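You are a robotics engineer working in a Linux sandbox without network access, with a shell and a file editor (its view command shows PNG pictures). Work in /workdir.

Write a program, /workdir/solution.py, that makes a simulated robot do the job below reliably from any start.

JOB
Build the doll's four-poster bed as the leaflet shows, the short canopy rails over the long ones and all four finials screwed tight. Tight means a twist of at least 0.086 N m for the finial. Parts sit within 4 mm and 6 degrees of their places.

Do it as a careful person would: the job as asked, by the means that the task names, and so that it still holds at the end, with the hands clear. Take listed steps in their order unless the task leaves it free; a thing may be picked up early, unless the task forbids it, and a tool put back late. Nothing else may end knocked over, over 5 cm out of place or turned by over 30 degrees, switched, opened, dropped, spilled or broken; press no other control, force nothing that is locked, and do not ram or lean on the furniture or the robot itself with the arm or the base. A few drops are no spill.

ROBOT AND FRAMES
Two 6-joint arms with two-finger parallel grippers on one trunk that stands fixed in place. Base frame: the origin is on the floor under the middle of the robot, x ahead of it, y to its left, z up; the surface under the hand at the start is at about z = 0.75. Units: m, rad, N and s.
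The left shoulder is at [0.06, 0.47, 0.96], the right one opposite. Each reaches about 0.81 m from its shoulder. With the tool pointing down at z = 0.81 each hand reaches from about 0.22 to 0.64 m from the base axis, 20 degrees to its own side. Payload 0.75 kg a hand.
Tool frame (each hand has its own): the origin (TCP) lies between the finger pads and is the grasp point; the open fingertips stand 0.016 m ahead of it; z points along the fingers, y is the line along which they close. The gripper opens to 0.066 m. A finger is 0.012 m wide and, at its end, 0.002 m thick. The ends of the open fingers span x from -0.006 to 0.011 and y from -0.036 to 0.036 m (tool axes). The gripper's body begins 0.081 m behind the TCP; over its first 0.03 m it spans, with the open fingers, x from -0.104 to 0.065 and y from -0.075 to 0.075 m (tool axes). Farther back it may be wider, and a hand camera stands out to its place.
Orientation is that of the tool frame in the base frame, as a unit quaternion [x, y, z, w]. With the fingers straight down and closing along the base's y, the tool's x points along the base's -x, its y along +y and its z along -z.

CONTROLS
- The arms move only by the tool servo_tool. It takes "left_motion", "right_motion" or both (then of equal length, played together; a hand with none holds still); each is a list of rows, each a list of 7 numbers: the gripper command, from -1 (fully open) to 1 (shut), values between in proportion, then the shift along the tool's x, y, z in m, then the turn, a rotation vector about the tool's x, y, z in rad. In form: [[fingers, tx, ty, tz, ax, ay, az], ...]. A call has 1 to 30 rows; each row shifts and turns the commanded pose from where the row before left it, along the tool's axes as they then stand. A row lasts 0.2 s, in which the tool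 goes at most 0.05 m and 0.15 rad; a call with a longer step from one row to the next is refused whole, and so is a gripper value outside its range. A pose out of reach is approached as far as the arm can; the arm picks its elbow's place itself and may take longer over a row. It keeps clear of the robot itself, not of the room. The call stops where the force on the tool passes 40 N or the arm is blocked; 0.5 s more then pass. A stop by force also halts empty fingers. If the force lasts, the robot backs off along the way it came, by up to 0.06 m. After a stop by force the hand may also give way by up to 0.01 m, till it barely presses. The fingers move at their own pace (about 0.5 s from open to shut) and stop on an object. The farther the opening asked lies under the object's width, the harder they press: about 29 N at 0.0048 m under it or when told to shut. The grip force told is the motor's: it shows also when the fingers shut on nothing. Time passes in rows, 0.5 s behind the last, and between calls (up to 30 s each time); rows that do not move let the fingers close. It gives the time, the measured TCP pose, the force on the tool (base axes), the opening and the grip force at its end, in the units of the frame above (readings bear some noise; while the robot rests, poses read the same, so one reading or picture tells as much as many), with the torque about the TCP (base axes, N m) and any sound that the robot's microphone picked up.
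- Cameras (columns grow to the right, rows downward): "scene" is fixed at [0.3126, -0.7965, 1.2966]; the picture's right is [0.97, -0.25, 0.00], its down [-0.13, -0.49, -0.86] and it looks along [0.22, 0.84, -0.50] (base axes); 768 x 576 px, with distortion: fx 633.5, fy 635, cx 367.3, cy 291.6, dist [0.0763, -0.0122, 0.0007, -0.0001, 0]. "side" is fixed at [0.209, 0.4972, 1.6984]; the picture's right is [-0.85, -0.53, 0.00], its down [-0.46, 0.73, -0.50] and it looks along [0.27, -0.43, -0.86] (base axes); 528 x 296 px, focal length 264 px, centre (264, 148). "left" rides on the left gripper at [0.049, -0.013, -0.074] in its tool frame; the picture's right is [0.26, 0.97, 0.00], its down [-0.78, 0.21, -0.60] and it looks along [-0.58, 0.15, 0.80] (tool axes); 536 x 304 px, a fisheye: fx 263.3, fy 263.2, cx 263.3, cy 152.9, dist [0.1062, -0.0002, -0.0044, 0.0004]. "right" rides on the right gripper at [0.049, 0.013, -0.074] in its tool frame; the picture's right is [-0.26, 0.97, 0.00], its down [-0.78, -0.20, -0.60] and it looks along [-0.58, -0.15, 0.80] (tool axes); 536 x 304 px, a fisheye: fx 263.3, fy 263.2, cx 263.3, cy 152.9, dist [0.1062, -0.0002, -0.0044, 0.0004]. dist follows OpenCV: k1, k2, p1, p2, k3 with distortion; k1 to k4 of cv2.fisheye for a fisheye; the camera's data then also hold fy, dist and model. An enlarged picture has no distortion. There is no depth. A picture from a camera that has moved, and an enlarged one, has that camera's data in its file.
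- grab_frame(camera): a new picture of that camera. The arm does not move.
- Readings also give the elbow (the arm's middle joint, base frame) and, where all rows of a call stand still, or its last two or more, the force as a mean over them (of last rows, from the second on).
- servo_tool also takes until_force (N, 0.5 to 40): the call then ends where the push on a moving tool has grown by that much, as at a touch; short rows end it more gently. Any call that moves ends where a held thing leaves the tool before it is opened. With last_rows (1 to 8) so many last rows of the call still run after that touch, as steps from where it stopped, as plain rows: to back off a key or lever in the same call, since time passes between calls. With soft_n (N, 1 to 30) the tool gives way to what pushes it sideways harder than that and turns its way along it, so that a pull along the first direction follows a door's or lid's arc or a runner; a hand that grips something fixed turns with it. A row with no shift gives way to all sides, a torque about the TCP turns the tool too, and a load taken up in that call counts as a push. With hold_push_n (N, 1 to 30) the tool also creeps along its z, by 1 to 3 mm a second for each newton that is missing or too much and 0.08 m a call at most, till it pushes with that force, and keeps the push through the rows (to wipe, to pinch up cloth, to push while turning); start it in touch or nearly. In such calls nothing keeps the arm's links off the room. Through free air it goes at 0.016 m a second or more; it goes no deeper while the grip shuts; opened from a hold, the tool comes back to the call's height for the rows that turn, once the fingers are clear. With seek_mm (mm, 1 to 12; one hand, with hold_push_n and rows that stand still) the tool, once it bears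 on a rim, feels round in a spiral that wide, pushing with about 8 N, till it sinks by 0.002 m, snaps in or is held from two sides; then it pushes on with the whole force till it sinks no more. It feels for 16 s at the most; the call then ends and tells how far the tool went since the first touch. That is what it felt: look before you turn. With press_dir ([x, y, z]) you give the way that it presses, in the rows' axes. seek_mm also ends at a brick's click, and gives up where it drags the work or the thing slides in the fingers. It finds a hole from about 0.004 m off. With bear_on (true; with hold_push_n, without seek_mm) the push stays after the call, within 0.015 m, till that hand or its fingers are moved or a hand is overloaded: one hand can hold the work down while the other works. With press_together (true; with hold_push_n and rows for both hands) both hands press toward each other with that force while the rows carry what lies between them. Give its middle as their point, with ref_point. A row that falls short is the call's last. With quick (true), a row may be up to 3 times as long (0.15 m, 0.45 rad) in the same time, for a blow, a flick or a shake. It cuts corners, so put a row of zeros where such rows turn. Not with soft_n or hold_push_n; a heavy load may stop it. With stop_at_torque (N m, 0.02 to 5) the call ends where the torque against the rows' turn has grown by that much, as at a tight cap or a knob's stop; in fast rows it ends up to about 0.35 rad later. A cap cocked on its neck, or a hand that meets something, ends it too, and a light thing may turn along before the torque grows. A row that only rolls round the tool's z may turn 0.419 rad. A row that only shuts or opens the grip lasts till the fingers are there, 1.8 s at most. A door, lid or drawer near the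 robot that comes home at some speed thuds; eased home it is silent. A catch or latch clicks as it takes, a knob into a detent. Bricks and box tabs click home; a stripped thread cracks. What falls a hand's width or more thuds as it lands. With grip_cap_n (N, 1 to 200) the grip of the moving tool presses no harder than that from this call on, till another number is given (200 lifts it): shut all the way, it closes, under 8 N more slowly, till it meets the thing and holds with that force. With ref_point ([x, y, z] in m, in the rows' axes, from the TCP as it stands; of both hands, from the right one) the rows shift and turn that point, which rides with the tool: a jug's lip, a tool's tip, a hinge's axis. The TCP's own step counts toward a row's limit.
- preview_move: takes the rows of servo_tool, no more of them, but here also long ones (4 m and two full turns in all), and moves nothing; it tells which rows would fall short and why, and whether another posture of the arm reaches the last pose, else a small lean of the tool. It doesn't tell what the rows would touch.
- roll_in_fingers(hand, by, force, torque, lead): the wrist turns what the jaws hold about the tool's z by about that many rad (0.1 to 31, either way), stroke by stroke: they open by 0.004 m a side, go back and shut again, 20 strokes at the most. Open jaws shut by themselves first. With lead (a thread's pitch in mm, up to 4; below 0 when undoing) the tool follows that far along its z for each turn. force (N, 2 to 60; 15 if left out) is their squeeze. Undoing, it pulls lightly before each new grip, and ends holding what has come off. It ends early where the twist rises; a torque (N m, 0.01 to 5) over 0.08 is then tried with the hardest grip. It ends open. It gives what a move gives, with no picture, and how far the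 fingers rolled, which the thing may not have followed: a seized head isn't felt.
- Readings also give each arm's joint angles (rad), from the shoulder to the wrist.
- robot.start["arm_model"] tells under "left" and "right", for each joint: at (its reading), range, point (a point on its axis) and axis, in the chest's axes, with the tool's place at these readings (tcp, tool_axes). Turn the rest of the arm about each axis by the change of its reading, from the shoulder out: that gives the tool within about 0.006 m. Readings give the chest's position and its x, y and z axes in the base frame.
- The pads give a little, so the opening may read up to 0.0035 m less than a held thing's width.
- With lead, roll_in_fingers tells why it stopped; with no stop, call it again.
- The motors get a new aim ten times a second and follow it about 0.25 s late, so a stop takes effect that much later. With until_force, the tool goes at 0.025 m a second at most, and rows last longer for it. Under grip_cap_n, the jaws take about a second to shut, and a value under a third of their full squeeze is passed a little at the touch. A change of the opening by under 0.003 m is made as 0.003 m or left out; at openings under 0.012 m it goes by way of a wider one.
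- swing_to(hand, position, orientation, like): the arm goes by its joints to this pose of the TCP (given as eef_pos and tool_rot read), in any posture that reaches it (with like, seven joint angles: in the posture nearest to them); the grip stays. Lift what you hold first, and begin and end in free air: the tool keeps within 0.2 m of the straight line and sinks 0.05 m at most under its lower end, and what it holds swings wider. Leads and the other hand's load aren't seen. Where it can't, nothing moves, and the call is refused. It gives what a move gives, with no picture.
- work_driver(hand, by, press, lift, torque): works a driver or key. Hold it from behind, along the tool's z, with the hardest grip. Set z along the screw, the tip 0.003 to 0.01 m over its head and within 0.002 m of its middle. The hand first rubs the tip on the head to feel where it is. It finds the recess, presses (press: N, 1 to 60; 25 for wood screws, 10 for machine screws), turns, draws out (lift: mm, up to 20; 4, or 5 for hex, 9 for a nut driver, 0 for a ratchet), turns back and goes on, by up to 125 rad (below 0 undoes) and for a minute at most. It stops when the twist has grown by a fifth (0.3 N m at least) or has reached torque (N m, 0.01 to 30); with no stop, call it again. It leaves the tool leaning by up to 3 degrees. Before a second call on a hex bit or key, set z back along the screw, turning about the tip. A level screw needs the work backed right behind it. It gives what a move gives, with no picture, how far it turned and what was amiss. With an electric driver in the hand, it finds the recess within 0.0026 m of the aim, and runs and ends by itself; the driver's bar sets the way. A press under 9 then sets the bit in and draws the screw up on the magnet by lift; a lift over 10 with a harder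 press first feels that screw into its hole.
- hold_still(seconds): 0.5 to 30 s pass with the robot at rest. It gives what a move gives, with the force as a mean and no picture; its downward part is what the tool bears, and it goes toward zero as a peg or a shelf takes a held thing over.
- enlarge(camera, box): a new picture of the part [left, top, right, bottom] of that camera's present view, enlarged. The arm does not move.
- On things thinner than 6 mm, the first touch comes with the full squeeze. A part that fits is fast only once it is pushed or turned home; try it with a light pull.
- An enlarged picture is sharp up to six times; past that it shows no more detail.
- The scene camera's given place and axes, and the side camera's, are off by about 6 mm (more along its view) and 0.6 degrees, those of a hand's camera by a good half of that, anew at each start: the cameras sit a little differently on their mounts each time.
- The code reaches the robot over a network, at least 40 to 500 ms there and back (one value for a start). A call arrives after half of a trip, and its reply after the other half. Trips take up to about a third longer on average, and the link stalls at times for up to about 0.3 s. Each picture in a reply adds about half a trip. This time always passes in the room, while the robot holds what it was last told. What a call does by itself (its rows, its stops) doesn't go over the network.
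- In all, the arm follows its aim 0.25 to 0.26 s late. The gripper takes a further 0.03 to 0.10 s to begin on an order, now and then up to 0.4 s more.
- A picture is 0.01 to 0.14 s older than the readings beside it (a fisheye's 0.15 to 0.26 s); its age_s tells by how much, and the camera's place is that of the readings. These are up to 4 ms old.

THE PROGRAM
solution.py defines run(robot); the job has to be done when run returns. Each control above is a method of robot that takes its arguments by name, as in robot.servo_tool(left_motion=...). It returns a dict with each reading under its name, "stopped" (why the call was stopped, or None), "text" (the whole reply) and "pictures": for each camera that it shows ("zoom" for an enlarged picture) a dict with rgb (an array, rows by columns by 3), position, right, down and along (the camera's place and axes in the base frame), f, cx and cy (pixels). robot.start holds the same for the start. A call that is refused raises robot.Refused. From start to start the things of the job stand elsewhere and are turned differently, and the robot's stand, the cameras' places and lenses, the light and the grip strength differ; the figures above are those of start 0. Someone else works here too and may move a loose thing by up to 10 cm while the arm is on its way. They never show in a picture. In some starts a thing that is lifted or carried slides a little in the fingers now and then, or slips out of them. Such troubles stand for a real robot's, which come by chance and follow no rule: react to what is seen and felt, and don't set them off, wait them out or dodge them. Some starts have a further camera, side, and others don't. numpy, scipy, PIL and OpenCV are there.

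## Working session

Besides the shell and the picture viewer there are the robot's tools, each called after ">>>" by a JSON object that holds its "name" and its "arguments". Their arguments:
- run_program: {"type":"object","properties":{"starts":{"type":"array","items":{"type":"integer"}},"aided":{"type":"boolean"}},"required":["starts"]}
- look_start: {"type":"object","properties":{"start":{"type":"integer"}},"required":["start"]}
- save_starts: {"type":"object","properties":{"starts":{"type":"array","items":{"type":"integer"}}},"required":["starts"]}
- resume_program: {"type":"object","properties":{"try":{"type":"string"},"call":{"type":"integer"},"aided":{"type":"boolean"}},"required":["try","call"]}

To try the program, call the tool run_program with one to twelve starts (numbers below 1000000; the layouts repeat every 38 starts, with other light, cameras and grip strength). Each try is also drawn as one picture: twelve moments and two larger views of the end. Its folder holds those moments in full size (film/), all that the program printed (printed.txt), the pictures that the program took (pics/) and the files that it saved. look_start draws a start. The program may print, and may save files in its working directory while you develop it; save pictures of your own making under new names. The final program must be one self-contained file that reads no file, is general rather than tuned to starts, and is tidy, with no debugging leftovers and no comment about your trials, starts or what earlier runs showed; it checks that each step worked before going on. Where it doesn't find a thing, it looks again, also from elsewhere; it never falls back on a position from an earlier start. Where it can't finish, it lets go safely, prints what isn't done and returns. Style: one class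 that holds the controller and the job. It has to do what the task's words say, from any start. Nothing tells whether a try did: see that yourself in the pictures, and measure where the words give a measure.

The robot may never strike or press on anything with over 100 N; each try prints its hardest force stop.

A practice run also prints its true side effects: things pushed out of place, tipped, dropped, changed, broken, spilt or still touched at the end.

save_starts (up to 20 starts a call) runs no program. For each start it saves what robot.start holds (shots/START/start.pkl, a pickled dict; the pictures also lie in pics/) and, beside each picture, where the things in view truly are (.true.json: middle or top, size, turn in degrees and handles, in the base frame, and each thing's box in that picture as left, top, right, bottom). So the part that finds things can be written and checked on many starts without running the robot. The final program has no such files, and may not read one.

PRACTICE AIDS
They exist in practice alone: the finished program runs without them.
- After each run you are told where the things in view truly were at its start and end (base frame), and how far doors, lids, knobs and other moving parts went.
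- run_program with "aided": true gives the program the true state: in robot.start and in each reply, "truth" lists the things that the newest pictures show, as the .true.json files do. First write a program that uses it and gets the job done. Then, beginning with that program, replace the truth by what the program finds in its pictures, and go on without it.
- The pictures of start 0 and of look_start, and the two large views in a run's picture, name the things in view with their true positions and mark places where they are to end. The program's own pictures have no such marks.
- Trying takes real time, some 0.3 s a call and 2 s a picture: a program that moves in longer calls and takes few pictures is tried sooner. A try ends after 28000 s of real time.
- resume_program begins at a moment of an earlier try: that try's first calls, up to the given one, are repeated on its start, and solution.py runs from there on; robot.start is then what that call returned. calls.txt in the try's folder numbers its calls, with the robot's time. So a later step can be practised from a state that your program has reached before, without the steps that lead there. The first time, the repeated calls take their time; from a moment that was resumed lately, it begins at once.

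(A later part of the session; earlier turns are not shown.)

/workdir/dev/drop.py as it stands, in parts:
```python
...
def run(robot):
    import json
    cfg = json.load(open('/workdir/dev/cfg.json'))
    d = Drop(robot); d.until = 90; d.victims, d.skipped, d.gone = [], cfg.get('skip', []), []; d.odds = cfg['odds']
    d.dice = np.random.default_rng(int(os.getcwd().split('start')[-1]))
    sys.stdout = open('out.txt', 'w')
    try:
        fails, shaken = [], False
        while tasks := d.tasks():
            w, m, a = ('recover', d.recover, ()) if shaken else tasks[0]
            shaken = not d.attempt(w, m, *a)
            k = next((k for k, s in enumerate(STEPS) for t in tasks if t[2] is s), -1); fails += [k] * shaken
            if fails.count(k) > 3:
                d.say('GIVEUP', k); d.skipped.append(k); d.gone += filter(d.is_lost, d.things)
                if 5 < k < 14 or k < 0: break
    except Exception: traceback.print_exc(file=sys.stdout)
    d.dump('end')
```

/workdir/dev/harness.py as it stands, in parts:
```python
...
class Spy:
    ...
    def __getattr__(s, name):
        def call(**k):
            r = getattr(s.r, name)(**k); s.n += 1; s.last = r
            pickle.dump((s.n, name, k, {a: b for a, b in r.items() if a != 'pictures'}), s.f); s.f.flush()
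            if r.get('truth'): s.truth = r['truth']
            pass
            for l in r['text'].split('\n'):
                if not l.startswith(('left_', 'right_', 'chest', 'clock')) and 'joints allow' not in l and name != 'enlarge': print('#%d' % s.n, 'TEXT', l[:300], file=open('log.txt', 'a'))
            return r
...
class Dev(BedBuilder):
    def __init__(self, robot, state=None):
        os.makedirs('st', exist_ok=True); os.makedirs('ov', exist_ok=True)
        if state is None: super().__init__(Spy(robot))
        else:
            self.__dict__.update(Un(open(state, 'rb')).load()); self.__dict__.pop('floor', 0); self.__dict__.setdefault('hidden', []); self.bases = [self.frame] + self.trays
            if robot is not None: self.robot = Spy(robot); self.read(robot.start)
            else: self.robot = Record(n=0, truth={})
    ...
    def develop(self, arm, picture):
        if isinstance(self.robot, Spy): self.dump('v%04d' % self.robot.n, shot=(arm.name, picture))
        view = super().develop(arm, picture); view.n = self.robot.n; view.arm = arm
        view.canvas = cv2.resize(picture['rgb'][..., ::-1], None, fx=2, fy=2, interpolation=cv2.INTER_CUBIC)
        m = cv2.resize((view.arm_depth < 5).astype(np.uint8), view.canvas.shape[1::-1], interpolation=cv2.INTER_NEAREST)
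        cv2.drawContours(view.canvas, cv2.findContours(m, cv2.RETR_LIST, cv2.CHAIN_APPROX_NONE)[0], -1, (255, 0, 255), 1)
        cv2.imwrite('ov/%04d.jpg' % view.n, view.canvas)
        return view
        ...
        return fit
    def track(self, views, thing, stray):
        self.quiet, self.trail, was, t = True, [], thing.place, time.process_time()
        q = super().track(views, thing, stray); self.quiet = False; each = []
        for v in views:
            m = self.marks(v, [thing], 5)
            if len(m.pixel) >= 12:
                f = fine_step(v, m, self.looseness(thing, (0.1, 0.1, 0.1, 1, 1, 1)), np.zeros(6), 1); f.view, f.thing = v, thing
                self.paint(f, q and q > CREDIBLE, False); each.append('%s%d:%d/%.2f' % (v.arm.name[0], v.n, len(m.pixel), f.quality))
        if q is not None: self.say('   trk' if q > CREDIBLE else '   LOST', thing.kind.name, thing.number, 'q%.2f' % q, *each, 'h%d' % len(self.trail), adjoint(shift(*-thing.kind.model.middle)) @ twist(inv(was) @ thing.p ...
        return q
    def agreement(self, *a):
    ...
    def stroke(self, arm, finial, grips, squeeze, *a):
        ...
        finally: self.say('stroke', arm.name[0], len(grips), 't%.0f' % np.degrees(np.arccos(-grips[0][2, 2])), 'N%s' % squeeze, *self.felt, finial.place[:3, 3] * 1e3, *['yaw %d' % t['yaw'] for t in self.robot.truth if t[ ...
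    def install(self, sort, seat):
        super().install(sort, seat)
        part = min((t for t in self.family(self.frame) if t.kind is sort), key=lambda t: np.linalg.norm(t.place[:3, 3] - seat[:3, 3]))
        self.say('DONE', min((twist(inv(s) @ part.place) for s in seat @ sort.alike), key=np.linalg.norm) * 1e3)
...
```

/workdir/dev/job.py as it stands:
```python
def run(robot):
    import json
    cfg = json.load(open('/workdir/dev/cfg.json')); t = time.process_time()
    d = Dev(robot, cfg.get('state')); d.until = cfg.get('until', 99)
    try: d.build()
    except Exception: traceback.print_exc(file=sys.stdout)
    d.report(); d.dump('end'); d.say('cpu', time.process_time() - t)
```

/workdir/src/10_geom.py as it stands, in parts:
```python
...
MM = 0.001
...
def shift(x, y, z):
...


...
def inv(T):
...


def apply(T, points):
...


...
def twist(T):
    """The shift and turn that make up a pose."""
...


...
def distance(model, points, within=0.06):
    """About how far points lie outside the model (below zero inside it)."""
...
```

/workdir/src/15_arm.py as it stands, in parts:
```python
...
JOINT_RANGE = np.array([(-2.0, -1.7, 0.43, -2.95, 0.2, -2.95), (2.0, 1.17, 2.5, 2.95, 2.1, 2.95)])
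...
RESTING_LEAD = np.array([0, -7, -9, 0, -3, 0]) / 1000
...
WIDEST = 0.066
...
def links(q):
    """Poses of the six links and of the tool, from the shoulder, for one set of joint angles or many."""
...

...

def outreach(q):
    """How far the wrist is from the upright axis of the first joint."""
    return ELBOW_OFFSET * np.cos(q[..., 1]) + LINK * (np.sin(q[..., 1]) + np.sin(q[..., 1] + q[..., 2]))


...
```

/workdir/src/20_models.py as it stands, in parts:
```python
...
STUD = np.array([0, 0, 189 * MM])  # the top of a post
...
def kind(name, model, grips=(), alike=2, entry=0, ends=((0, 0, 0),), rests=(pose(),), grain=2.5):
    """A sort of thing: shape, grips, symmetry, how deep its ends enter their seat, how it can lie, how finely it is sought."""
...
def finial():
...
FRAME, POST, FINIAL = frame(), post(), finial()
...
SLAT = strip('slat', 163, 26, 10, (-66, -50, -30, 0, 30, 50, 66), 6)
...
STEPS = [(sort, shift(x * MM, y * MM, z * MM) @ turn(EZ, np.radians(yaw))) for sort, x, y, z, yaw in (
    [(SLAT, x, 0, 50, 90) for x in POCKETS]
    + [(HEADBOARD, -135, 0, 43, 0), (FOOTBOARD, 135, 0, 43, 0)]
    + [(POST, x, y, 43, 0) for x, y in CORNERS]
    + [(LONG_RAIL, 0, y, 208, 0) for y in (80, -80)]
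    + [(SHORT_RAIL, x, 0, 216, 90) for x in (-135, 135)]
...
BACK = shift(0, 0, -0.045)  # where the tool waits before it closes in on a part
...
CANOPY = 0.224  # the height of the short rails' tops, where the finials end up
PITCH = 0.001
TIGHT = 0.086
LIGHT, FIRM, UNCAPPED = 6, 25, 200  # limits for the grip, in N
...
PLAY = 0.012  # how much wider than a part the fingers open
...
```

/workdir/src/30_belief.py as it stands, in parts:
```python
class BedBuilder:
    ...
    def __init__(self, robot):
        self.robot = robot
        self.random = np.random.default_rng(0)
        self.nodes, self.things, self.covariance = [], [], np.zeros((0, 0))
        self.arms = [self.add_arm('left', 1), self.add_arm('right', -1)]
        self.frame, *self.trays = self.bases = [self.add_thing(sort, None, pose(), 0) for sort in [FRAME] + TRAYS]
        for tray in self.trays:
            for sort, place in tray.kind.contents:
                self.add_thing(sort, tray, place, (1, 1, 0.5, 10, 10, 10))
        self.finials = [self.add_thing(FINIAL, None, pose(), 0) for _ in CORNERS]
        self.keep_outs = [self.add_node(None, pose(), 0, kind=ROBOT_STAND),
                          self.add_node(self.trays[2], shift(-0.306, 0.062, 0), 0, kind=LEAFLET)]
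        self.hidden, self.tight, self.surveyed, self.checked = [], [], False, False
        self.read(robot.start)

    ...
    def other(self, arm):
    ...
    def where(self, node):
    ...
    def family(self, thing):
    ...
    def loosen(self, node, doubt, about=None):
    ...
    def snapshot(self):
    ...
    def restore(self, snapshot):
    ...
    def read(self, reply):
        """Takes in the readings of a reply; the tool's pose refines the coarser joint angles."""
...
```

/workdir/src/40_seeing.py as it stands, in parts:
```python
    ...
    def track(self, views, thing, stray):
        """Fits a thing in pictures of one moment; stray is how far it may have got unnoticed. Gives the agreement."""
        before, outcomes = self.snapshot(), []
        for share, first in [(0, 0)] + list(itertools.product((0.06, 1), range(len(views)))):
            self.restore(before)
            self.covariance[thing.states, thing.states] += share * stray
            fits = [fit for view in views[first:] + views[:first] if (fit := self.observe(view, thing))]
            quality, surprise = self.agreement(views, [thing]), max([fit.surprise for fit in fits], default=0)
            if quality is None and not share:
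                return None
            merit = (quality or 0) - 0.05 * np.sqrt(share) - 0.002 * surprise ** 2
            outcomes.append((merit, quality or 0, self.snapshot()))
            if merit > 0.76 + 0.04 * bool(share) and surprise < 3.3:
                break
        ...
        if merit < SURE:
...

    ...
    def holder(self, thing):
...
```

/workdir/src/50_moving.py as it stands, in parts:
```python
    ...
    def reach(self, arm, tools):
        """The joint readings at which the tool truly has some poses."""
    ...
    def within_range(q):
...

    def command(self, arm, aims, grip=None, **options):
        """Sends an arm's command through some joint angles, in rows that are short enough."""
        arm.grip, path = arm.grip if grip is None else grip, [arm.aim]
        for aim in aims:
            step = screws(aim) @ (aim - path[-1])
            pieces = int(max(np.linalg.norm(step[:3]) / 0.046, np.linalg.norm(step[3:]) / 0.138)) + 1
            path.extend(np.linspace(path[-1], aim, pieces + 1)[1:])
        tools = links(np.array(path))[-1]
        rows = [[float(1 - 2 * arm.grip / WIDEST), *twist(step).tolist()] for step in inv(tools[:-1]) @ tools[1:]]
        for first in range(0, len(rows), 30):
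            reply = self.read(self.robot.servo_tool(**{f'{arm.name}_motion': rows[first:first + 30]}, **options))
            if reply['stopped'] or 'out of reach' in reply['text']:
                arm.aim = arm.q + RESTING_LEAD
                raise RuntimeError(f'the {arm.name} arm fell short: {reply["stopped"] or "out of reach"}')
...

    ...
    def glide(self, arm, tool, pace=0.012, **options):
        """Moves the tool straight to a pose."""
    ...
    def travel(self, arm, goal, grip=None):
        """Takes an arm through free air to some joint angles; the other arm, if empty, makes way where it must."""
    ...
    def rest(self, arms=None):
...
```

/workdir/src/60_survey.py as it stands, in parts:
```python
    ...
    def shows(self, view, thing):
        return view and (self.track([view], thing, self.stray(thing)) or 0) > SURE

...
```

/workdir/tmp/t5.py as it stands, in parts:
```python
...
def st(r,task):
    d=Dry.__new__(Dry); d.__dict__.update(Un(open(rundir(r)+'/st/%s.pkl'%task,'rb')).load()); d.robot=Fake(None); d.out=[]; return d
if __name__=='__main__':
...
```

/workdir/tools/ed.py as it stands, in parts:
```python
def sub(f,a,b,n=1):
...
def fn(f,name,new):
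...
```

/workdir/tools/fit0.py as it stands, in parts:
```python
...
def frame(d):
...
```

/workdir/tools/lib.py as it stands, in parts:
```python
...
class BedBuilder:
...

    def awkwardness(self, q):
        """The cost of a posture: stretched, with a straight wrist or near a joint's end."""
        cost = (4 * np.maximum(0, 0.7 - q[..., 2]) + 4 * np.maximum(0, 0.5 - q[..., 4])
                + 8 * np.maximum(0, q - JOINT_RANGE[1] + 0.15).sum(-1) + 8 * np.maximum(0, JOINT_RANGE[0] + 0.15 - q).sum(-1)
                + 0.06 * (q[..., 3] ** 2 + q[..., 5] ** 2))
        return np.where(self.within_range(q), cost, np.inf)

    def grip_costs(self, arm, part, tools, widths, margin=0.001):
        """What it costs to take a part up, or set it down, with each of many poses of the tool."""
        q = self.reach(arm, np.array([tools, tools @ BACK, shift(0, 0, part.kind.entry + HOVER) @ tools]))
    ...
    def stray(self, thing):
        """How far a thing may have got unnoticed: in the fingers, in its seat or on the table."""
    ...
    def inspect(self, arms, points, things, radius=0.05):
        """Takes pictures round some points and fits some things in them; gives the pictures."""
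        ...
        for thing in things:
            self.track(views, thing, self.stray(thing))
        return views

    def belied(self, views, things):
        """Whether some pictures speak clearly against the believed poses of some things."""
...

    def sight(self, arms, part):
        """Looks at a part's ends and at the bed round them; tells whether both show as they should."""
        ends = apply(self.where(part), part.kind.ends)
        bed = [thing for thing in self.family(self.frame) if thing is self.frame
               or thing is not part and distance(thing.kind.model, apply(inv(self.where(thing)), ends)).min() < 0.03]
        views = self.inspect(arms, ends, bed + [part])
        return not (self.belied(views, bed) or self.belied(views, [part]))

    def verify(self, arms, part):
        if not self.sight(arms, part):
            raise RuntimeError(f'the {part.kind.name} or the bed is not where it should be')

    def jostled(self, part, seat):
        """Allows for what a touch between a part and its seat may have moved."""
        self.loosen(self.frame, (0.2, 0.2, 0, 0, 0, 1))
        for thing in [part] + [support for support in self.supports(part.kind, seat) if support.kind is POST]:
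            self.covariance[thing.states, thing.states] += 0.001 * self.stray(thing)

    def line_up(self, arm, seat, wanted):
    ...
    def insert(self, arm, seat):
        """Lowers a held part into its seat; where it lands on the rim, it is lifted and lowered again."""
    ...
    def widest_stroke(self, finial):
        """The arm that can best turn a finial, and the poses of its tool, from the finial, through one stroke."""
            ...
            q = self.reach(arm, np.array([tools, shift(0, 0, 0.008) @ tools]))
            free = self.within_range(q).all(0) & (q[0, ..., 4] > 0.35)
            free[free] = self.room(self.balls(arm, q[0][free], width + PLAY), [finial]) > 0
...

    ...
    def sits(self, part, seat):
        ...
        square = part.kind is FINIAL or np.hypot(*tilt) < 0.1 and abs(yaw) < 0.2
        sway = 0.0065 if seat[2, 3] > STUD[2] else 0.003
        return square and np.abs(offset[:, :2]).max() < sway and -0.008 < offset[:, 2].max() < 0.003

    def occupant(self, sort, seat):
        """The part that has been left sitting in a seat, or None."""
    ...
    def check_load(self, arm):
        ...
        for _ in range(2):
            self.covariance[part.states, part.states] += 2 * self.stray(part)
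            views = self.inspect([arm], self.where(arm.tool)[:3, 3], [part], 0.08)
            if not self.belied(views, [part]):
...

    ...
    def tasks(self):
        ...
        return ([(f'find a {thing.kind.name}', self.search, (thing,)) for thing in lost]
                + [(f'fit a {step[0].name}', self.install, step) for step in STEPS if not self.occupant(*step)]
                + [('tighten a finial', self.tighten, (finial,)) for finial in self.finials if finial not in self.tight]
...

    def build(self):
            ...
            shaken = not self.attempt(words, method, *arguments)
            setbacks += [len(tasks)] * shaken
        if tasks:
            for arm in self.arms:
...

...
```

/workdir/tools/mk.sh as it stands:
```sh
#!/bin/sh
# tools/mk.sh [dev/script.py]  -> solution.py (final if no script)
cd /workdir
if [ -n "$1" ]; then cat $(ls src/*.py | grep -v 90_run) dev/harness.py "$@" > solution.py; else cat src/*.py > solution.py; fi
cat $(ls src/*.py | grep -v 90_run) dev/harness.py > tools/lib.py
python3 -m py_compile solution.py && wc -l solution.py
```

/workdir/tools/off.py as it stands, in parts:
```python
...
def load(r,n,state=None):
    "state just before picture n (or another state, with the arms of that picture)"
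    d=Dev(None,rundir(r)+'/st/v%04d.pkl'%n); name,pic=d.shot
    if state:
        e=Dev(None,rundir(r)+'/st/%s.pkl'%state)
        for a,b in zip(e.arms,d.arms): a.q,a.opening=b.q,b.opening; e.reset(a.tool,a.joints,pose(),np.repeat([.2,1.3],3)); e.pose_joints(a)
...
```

View /workdir/tmp/a.png

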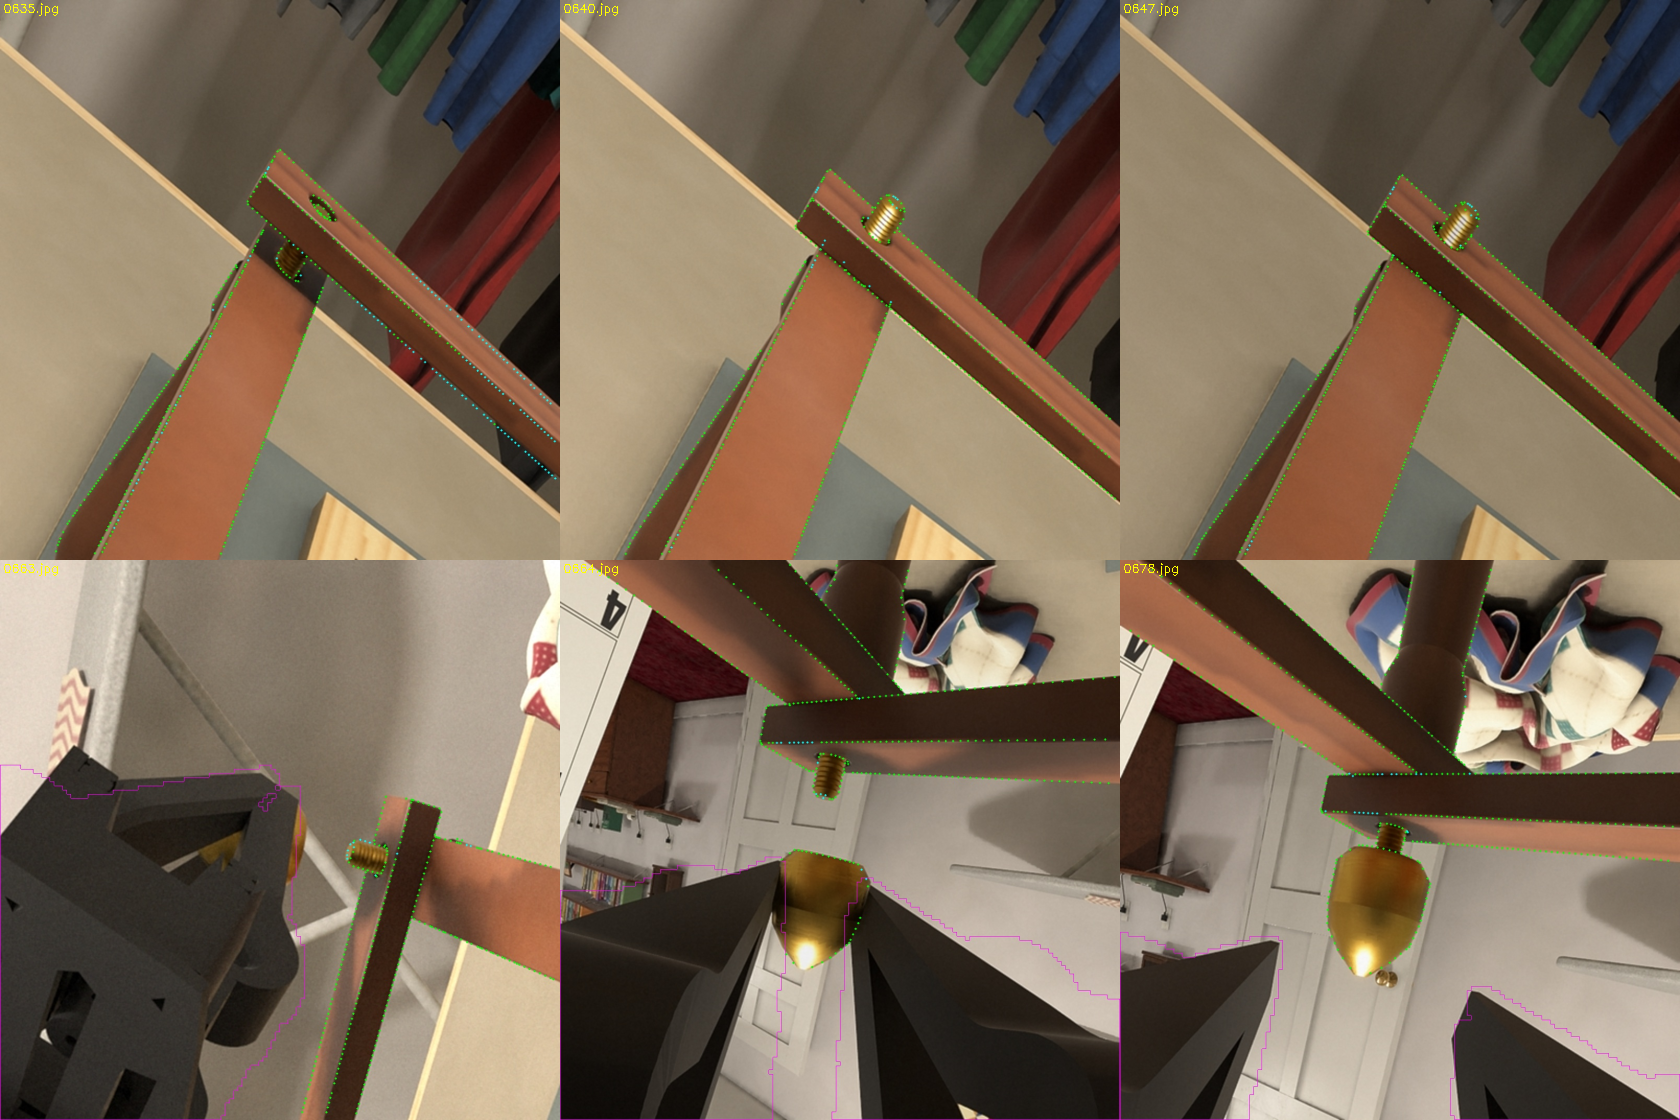

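```bash
cd /workdir && for s in 52 53; do grep -B6 "out of reach')" runs/029_start$s/log.txt | grep -Ev "trk |see " | cut -c1-420; done; grep -h TEXT runs/029*/log.txt | cut -d' ' -f3- | sed 's/[0-9.-]\+/N/g' | cut -c1-110 | sort | uniq -c | sort -rn | head -20; head -c 600 runs/029_start52/calls.txt; grep -E "^ *(1[0-9][0-9]) " runs/029_start52/calls.txt | head -3 | cut -c1-300
```

```text
#155 clasp left opening 24.8 of 26.0
#162 TEXT right hand out of reach, approached as far as the arm can: row 2 (row 2: the arm would meet the other arm; short by 0.014 m and 0.017 rad)
#162 MISHAP RuntimeError('the right arm fell short: out of reach') install/install/insert/line_up/watch/travel/follow/drive/drive/command
#723 DONE [ 0.1  0.2 -0.2  4.9 -7.  -2.5]
#723 === STEP 17 task19 fit a finial cpu 103 16:55:45
#723 pick right 26 (-6,-6,14 t65 w21)
#728 TEXT right hand out of reach, approached as far as the arm can: row 1 (row 1: the arm would meet the robot's body; short by 0.004 m and 0.0 rad)
#728 clasp right opening 26.9 of 21.0
#728 MISHAP RuntimeError('the right arm fell short: out of reach') install/install/fetch/pick/pick/clasp/clasp/settle/glide/drive/drive/command
      1 right hand out of reach, approached as far as the arm can: row N (row N: the arm would meet the robot's body; 
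      1 right hand out of reach, approached as far as the arm can: row N (row N: the arm would meet the other arm; sho
      1 heard: thud, thud, thud, thud
      1 heard: thud, thud
      1 heard: thud
1 2.6 s servo_tool
2 6.2 s servo_tool
3 9.1 s servo_tool
4 9.1 s enlarge
5 15.4 s servo_tool
6 15.4 s enlarge
7 22.3 s servo_tool
8 26.5 s servo_tool
9 26.6 s enlarge
10 29.6 s servo_tool
11 29.6 s enlarge
12 34.7 s servo_tool
13 34.8 s enlarge
14 38.7 s servo_tool
15 45.4 s servo_tool
16 46.5 s servo_tool
17 46.6 s enlarge
18 53.5 s servo_tool
19 58.2 s servo_tool
20 58.3 s enlarge
21 65.2 s servo_tool
22 67.4 s servo_tool
23 67.4 s enlarge
24 72.8 s servo_tool
25 72.9 s enlarge
26 79.4 s servo_tool
27 82.0 s servo_tool
28 82.0 s enlarge
29 85.3 s servo_tool
30 85.4 s enlarge
31 89.1 s servo_100 251.2 s enlarge
101 251.3 s enlarge
102 253.0 s servo_tool
```

```bash
cd /workdir && cat > tmp/e.py <<'EOF'
import sys; sys.path.insert(0,'tools')
from ed import *
# track takes its own stray
sub('40','''    def track(self, views, thing, stray):
        """Fits a thing in pictures of one moment; stray is how far it may have got unnoticed. Gives the agreement."""
        before, outcomes = self.snapshot(), []
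''','''    def track(self, views, thing):
        """Fits a thing in pictures of one moment, also if it has strayed; gives the agreement."""
        before, outcomes = self.snapshot(), []
''')
sub('40','            self.covariance[thing.states, thing.states] += share * stray\n','            self.suspect(thing, share)\n')
sub('60','self.track([view], thing, self.stray(thing))','self.track([view], thing)')
sub('75','self.track(views, thing, self.stray(thing))','self.track(views, thing)')
sub('75','            self.covariance[part.states, part.states] += 2 * self.stray(part)\n','            self.suspect(part, 2)\n')
sub('76','            self.covariance[thing.states, thing.states] += 0.001 * self.stray(thing)\n','            self.suspect(thing, 0.001)\n')
fn('75','stray','''
    def suspect(self, thing, share=1):
        """Allows for a share of how far a thing may have strayed: in the fingers, on the table or in its seat."""
        arm, about = self.holder(thing), self.where(thing)
        if arm:
            doubt, about = (5, 0.7, 5, 40, 150, 40), self.where(arm.tool)
        elif thing.parent is not self.frame:
            doubt, about = (8, 8, 0, 0, 0, 50) if thing in self.bases else (8, 8, 1, 25, 25, 120), None
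        elif thing.place[2, 3] > STUD[2]:
            doubt = (6 if thing.kind is FINIAL else 2, 6, 0.7, 15, 7, 30)
        else:
            doubt = (0.5, 0.5, 0.5) + ((15, 5, 5) if thing.kind is SLAT else (40, 40, 20))
        self.loosen(thing, np.sqrt(share) * np.array(doubt), about)
''')
fn('76','sight','''
    def sight(self, arms, part):
        """Looks at a part's ends and at the bed round them, which may have moved as a whole; tells whether both show."""
        ends, before = apply(self.where(part), part.kind.ends), self.snapshot()
        bed = [thing for thing in self.family(self.frame) if thing is self.frame
               or thing is not part and distance(thing.kind.model, apply(inv(self.where(thing)), ends)).min() < 0.03]
        views = self.inspect(arms, ends, bed + [part])
        if any(self.belied(views, [thing]) for thing in bed):
            quality, unmoved = self.agreement(views, bed), self.snapshot()
            self.restore(before)
            self.suspect(self.frame)
            for thing in bed + [part]:
                self.track(views, thing)
            if (self.agreement(views, bed) or 0) < quality + 0.05:
                self.restore(unmoved)
        return not (self.belied(views, bed) or self.belied(views, [part]))
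''')
fn('50','command','''
    def command(self, arm, aims, grip=None, **options):
        """Sends an arm's command through some joint angles."""
        arm.grip = arm.grip if grip is None else grip
        rows = [[float(1 - 2 * arm.grip / WIDEST), *step] for leg in zip([arm.aim] + aims, aims) for step in strides(*leg)]
        for first in range(0, len(rows), 30):
            reply = self.read(self.robot.servo_tool(**{f'{arm.name}_motion': rows[first:first + 30]}, **options))
            if reply['stopped'] or 'out of reach' in reply['text']:
                arm.aim = arm.q + RESTING_LEAD
                raise RuntimeError(f'the {arm.name} arm fell short: {reply["stopped"] or "out of reach"}')
        arm.aim = aims[-1]
        return reply
''')
sub('15','''def outreach(q):''','''def strides(start, end):
    """Shifts and turns of the tool, each short enough for a row, that take the joints straight from a start to an end."""
    for count in itertools.count(2):
        tools = links(np.linspace(start, end, count))[-1]
        steps = np.array([twist(step) for step in inv(tools[:-1]) @ tools[1:]])
        if (np.linalg.norm(steps.reshape(-1, 2, 3), axis=2) < (0.046, 0.138)).all():
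            return steps.tolist()


def outreach(q):''')
sub('80','sway = 0.0065 if','sway = 0.011 if')
sub('80','''    def install(self, sort, seat):''','''    def is_open(self, sort, seat):
        """Whether a seat is empty, and no later part on the same posts stands for it being filled."""
        ends = apply(seat, sort.ends)[:, :2]
        later = [(other, above) for other, above in STEPS
                 if above[2, 3] > seat[2, 3] and cdist(ends, apply(above, other.ends)[:, :2]).min() < MM]
        return not any(self.occupant(*step) for step in [(sort, seat)] + later)

    def install(self, sort, seat):''')
sub('80','for step in STEPS if not self.occupant(*step)]','for step in STEPS if self.is_open(*step)]')
# harness
sub('dev/harness.py','def track(self, views, thing, stray):','def track(self, views, thing):')
sub('dev/harness.py','super().track(views, thing, stray)','super().track(views, thing)')
sub('dev/harness.py',"shot=(arm.name, picture))","shot=(arm.name, {**picture, 'rgb': cv2.imencode('.jpg', picture['rgb'], [cv2.IMWRITE_JPEG_QUALITY, 97, cv2.IMWRITE_JPEG_SAMPLING_FACTOR, cv2.IMWRITE_JPEG_SAMPLING_FACTOR_444])[1]}))")
sub('dev/harness.py',"if a != 'pictures'}","if a not in ('pictures', 'truth', 'text')} | {'truth': [(t['name'], t['centre'], t['yaw'], t['tilt']) for t in r.get('truth') or []] if name == 'enlarge' else None}")
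sub('tools/off.py',"name,pic=d.shot\n","name,pic=d.shot\n    if pic['rgb'].ndim<3: pic['rgb']=cv2.imdecode(pic['rgb'],1)\n")
EOF
python3 tmp/e.py && grep -n "stray" src/*.py dev/harness.py dev/drop.py | cut -c1-120; tools/mk.sh dev/job.py; ls runs/029_start57/st/v08[678]*; cat > tmp/t6.py <<'EOF'
import sys; sys.path.insert(0,'/workdir/tools')
from off import *
for n in (869,877):
  try: d,v=load('29.57',n)
  except Exception as e: print(e); continue
  d.photograph=lambda *a: v
  f=d.nodes[26]; print(d.frame.place[:2,3]*1e3); print(d.sight([d.arms[0]],f), f.place[:3,3]*1e3, d.frame.place[:2,3]*1e3)
EOF
python3 tmp/t6.py | cut -c1-150
```

```text
2121 solution.py
runs/029_start57/st/v0860.pkl
runs/029_start57/st/v0864.pkl
runs/029_start57/st/v0869.pkl
runs/029_start57/st/v0884.pkl
runs/029_start57/st/v0887.pkl
[512.  -10.8]Traceback (most recent call last):
  File "/workdir/tmp/e.py", line 14, in <module>
    sub('75','            self.covariance[part.states, part.states] += 2 * self.stray(part)\n','            self.suspect(part, 2)\n')
    ~~~^^^^^^^^^^^^^^^^^^^^^^^^^^^^^^^^^^^^^^^^^^^^^^^^^^^^^^^^^^^^^^^^^^^^^^^^^^^^^^^^^^^^^^^^^^^^^^^^^^^^^^^^^^^^^^^^^^^^^^^^^^^^^^
  File "/workdir/tools/ed.py", line 3, in sub
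    assert s.count(a)>=1 and (n==0 or s.count(a)==n),(f,s.count(a),a[:60]); open(p,'w').write(s.replace(a,b))
           ^^^^^^^^^^^^^^^^^^^^^^^^^^^^^^^^^^^^^^^^^
AssertionError: ('75', 0, '            self.covariance[part.states, part.states] += 2 *')
Traceback (most recent call last):
  File "/workdir/tmp/t6.py", line 7, in <module>
    f=d.nodes[26]; print(d.frame.place[:2,3]*1e3); print(d.sight([d.arms[0]],f), f.place[:3,3]*1e3, d.frame.place[:2,3]*1e3)
                                                         ~~~~~~~^^^^^^^^^^^^^^^
  File "/workdir/tools/lib.py", line 1769, in sight
    views = self.inspect(arms, ends, bed + [part])
  File "/workdir/tools/lib.py", line 1601, in inspect
    self.track(views, thing)
    ~~~~~~~~~~^^^^^^^^^^^^^^
TypeError: Dev.track() missing 1 required positional argument: 'stray'
```

```bash
cd /workdir && python3 - <<'EOF'
s=open('tmp/e.py').read()
a=s.index("sub('40','''    def track"); b=s.index("sub('75','            self.covariance[part.states")
s=s[:a]+s[b:].replace("sub('75','            self.covariance[part.states","sub('80','            self.covariance[part.states",1)
open('tmp/e.py','w').write(s)
EOF
python3 tmp/e.py && grep -n "stray" src/*.py dev/harness.py dev/drop.py | cut -c1-120; tools/mk.sh dev/job.py; python3 tmp/t6.py | cut -c1-150
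```

```text
src/40_seeing.py:105:        """Fits a thing in pictures of one moment, also if it has strayed; gives the agreement."""
src/75_handling.py:5:        """Allows for a share of how far a thing may have strayed: in the fingers, on the table or 
2142 solution.py
[512.  -10.8]
#869    trk long rail 13 q0.87 l869:126/0.87 h2 [  0.    3.5   0.1  -0.4   1.1 -12.8] 0.22 0.87
#869    trk short rail 19 q0.79 l869:160/0.79 h3 [  0.9  -2.6   0.   -2.3  -0.4 -35.7] 0.16 0.68 0.79
#869    LOST post 25 q0.00 l869:54/0.00 h3 [0. 0. 0. 0. 0. 0.] 0.00 0.00 0.00
#869    trk finial 26 q0.85 l869:45/0.85 h3 [ 4.9  6.4 -0.3 -0.8 -1.6  0. ] 0.17 0.82 0.85
#869    trk long rail 13 q0.97 l869:119/0.97 h1 [-0.   0.  -0.  -0.2  0.   0. ]
#869    trk short rail 19 q0.90 l869:160/0.90 h1 [-0.1  0.  -0.  -0.2  0.1 -0.7]
#869    trk post 25 q0.99 l869:60/0.99 h1 [ 0.  -0.  -0.  -0.1 -0.  -0. ]
#869    trk finial 26 q0.85 l869:46/0.85 h1 [-0.1 -0.  -0.  -0.1 -0.5  0. ]
True [-134.9   79.3  224. ] [514.4 -13.5]
[Errno 2] No such file or directory: '/workdir/runs/029_start57/st/v0877.pkl'
```

```bash
cd /workdir && cat > tmp/e.py <<'EOF'
import sys; sys.path.insert(0,'tools')
from ed import *
fn('70','awkwardness','''
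    def awkwardness(self, q):
        """The cost of a posture: stretched, with a straight wrist, near a joint's end or like one that has just failed."""
        ends = np.maximum(0, q - JOINT_RANGE[1] + 0.15) + np.maximum(0, JOINT_RANGE[0] + 0.15 - q)
        cost = (4 * np.maximum(0, 0.7 - q[..., 2]) + 4 * np.maximum(0, 0.5 - q[..., 4]) + 8 * ends.sum(-1)
                + 0.06 * (q[..., 3] ** 2 + q[..., 5] ** 2)
                + sum(3 * (np.abs(q - failed).max(-1) < 0.25) for failed in self.shunned))
        return np.where(self.within_range(q), cost, np.inf)
''')
sub('30',"self.hidden, self.tight, self.surveyed, self.checked = [], [], False, False","self.hidden, self.tight, self.shunned, self.surveyed, self.checked = [], [], [], False, False")
sub('77','free = self.within_range(q).all(0) & (q[0, ..., 4] > 0.35)','free = (self.awkwardness(q) < 6).all(0) & (q[0, ..., 4] > 0.35)')
sub('80','''            setbacks += [len(tasks)] * shaken
''','''            if shaken:
                setbacks.append(len(tasks))
                self.shunned += [arm.q for arm in self.arms]
            elif method in (self.install, self.tighten):
                self.shunned.clear()
''')
sub('dev/harness.py',"self.__dict__.setdefault('hidden', []);","self.__dict__.setdefault('shunned', []);")
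sub('dev/drop.py',"fails += [k] * shaken\n","fails += [k] * shaken\n            d.shunned = d.shunned + [a.q for a in d.arms] if shaken else [] if m == d.install else d.shunned\n")
sub('tmp/t5.py',"d.out=[]; return d","d.out=[]; d.__dict__.setdefault('shunned',[]); return d")
EOF
python3 tmp/e.py && tools/mk.sh dev/drop.py && OMP_NUM_THREADS=1 python3 tools/dry.py 5 17 && mkdir -p keep && for s in 52 53 54 55 56 57; do mkdir -p keep/029_$s; cp runs/029_start$s/log.txt keep/029_$s/; done; grep -h "stroke.*N25" runs/029*/log.txt | sed 's/  */ /g' | cut -d' ' -f3-9 | head -50; grep -h "stroke.*N6" runs/029*/log.txt | awk '{split($7,a,"/"); if (a[2]<19) print}' | cut -c1-130
```

```text
2187 solution.py
5 [516. 106.] calls 182 rows 2037 overs 4 downs 1 cpu 50 r10/t55 l22/t35 r20/t35 l45/t0
17 [574.  -3.] calls 197 rows 2192 overs 6 downs 2 cpu 53 l23/t25 l13/t55 r12/t55 r23/t25
r 9 t0 N25 0.27/19.0 [134.7 -79.5
r 9 t0 N25 0.23/19.0 [134.7 -79.4
l 9 t55 N25 0.38/20.1 [-134.8 79.9
l 9 t55 N25 0.40/19.7 [-134.7 79.9
l 9 t25 N25 0.34/19.0 [-134.1 -80.8
l 9 t25 N25 0.32/19.0 0.37/19.4 [-134.1
r 9 t45 N25 0.18/20.1 0.15/20.1 0.14/20.1
r 9 t45 N25 0.19/19.4 0.17/19.4 0.10/19.4
r 9 t45 N25 0.17/19.7 0.19/19.7 0.19/19.4
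r 9 t45 N25 0.33/19.0 [135.1 80.2
l 9 t55 N25 0.26/19.9 0.10/19.6 0.18/19.3
l 9 t55 N25 0.28/19.9 0.13/19.9 0.13/19.3
r 9 t35 N25 0.26/19.3 0.28/19.9 [135.8
r 9 t35 N25 0.25/19.3 0.26/19.9 [135.8
l 9 t25 N25 0.26/19.3 0.24/19.6 0.20/19.9
l 9 t25 N25 0.11/19.6 0.23/19.6 0.19/19.9
r 9 t0 N25 0.14/19.8 0.11/19.9 0.07/19.8
r 9 t0 N25 0.17/18.9 0.27/19.1 [134.2
r 9 t45 N25 0.33/19.4 [135.6 80.7
r 9 t45 N25 0.36/19.4 [135.6 80.7
l 9 t45 N25 0.35/20.2 [-133.9 80.8
l 9 t45 N25 0.34/19.8 [-133.8 80.8
r 9 t0 N25 0.10/19.8 0.17/19.4 0.23/19.4
r 9 t0 N25 0.20/20.2 [134.2 -79.5
l 9 t15 N25 0.09/19.8 0.09/19.8 0.09/19.4
l 9 t15 N25 0.19/19.4 0.29/19.4 [-135.1
l 9 t45 N25 0.18/19.4 0.20/20.1 0.31/20.1
l 9 t45 N25 0.23/19.7 0.31/19.4 [-128.6
#869 stroke l 12 t45 N6 0.14/18.0 [-129.8   85.8  223.7] bed [512.2 -10.8]
```

```bash
cd /workdir && cat > tools/tight.py <<'EOF'
import sys,glob,re,numpy as np
for d in sorted(glob.glob('/workdir/runs/%03d_start*'%int(sys.argv[1]))):
    t=open(d+'/log.txt').read()
    for s in t.split('=== STEP')[1:]:
        if not s.startswith(' ti'): continue
        out=[]; n=0; light=[]
        for l in s.split('\n'):
            if ' stroke ' in l:
                v=np.array([float(x) for x in re.findall(r'(-?\d\.\d\d)/',l)]); w=l.split(); yaw=''.join(re.findall(r'yaw (-?\d+)',l)); z=l.split('] ')[0].split()[-1]
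                if 'NNone' in l: fr=v; out.append(w[2]+w[4]+' fr'+','.join('%d'%round(x*100) for x in v))
                elif 'N6' in l: n+=1; light.append('%s:%s'%(w[3],z)+(yaw and '@'+yaw))
                else: out.append('['+' '.join('%d'%round(x*100) for x in v-fr[:len(v)])+']'+(yaw and '@'+yaw))
        if out: print(d[-2:],s.split()[0],out[0],n,*light[-2:],*out[1:],z)
EOF
python3 tools/tight.py 29
```

```text
53 ti26 rt0 fr4,1,7,-2 7 45:224.5 36:224. [23] [19] 224.
53 ti27 lt55 fr13,14,2,14 24 14:223.9@-132 10:224.@-135 [25]@-146 [27]@-154 223.9
53 ti28 lt25 fr16,14,12,5 14 25:224.1 16:224.1 [18] [16 23] 224.
53 ti29 rt45 fr14,10,14,4 15 19:224.1 17:223.9 [4 5 0 3] [5 7 -4 5] [3 9 5 15] [19] 223.9
54 ti26 lt55 fr11,7,1,15 27 12:224. 10:223.9 [15 3 17 19] [17 6 12 16] 224.
54 ti27 rt35 fr10,8,10,0 19 19:224.@-73 12:224.@-74 [16 20]@-85 [15 18]@-85 224.1
54 ti28 lt25 fr11,9,6,3 19 20:224.1 15:224.1 [15 15 14 5] [0 14 13 8] 224.1
54 ti29 rt0 fr3,1,4,3 7 45:224.4 31:224.1 [11 10 3 11] [14 26] 224.
55 ti26 rt55 fr16,3,14,18 0 230.
55 ti26 rt55 fr16,4,13,23 0 230.2
55 ti26 rt55 fr17,4,12,14 0 230.2
55 ti26 rt55 fr15,-4,10,19 0 230.1
55 ti26 rt55 fr12,6,11,17 0 230.1
55 ti26 rt55 fr14,3,-4,15 1 10:230.1 230.1
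56 ti26 rt45 fr15,19,9,3 21 16:224.1@-121 15:224.@-128 [18]@-132 [21]@-134 224.
56 ti27 lt45 fr13,7,-5,11 28 14:224.1 14:224.1 [22] [21] 224.2
56 ti28 rt0 fr-1,3,6,7 7 45:224.4 27:224. [11 14 17 18] [21] 224.
56 ti29 lt15 fr6,4,5,-3 12 26:224. 10:223.9 [3 5 4 17] [13 25] 224.
57 ti26 lt45 fr15,10,6,5 21 16:224.1 12:223.7 [3 10 25] [8 21] 224.
```

```bash
cd /workdir && cat > tmp/e.py <<'EOF'
import sys; sys.path.insert(0,'tools')
from ed import *
fn('77','tighten','''
    def tighten(self, finial):
        """Runs a finial down in a light grip, then turns it in a firm one till it has borne the twist twice running."""
        self.finials.sort(key=lambda each: each is finial)  # after a setback the others get their turn first
        arm, grips = self.widest_stroke(finial)
        self.rest([self.other(arm)])
        start = self.where(self.frame) @ shift(*finial.place[:3, 3]) @ grips[0]
        self.travel(arm, self.reach(arm, start @ BACK), FINIAL.widths[0] + PLAY)
        self.verify([arm], finial)
        for _ in range(400 // len(grips)):
            left = int(48 * (finial.place[2, 3] - CANOPY) / PITCH)
            self.stroke(arm, finial, grips[:max(left, 0) + 10], LIGHT)
            if left + 10 < len(grips):
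                break
        short, borne = grips[:9], 0
        friction = np.max([self.stroke(arm, finial, short, None, [np.inf] * (len(short) // 2)) for _ in range(2)], 0)
        for _ in range(10):
            twists = self.stroke(arm, finial, short, FIRM, friction + 2 * TIGHT)
            borne = borne + 1 if (twists - friction[:len(twists)]).max() > 1.2 * TIGHT else 0
            if borne == 2:
                self.tight.append(finial)
                return self.glide(arm, self.where(arm.tool) @ BACK)
        raise RuntimeError('the finial does not come tight')
''')
EOF
python3 tmp/e.py && tools/mk.sh dev/drop.py && rm -rf runs/029*/st/v* runs/029*/ov && du -sh . runs
```

```text
2188 solution.py
441M	.
```

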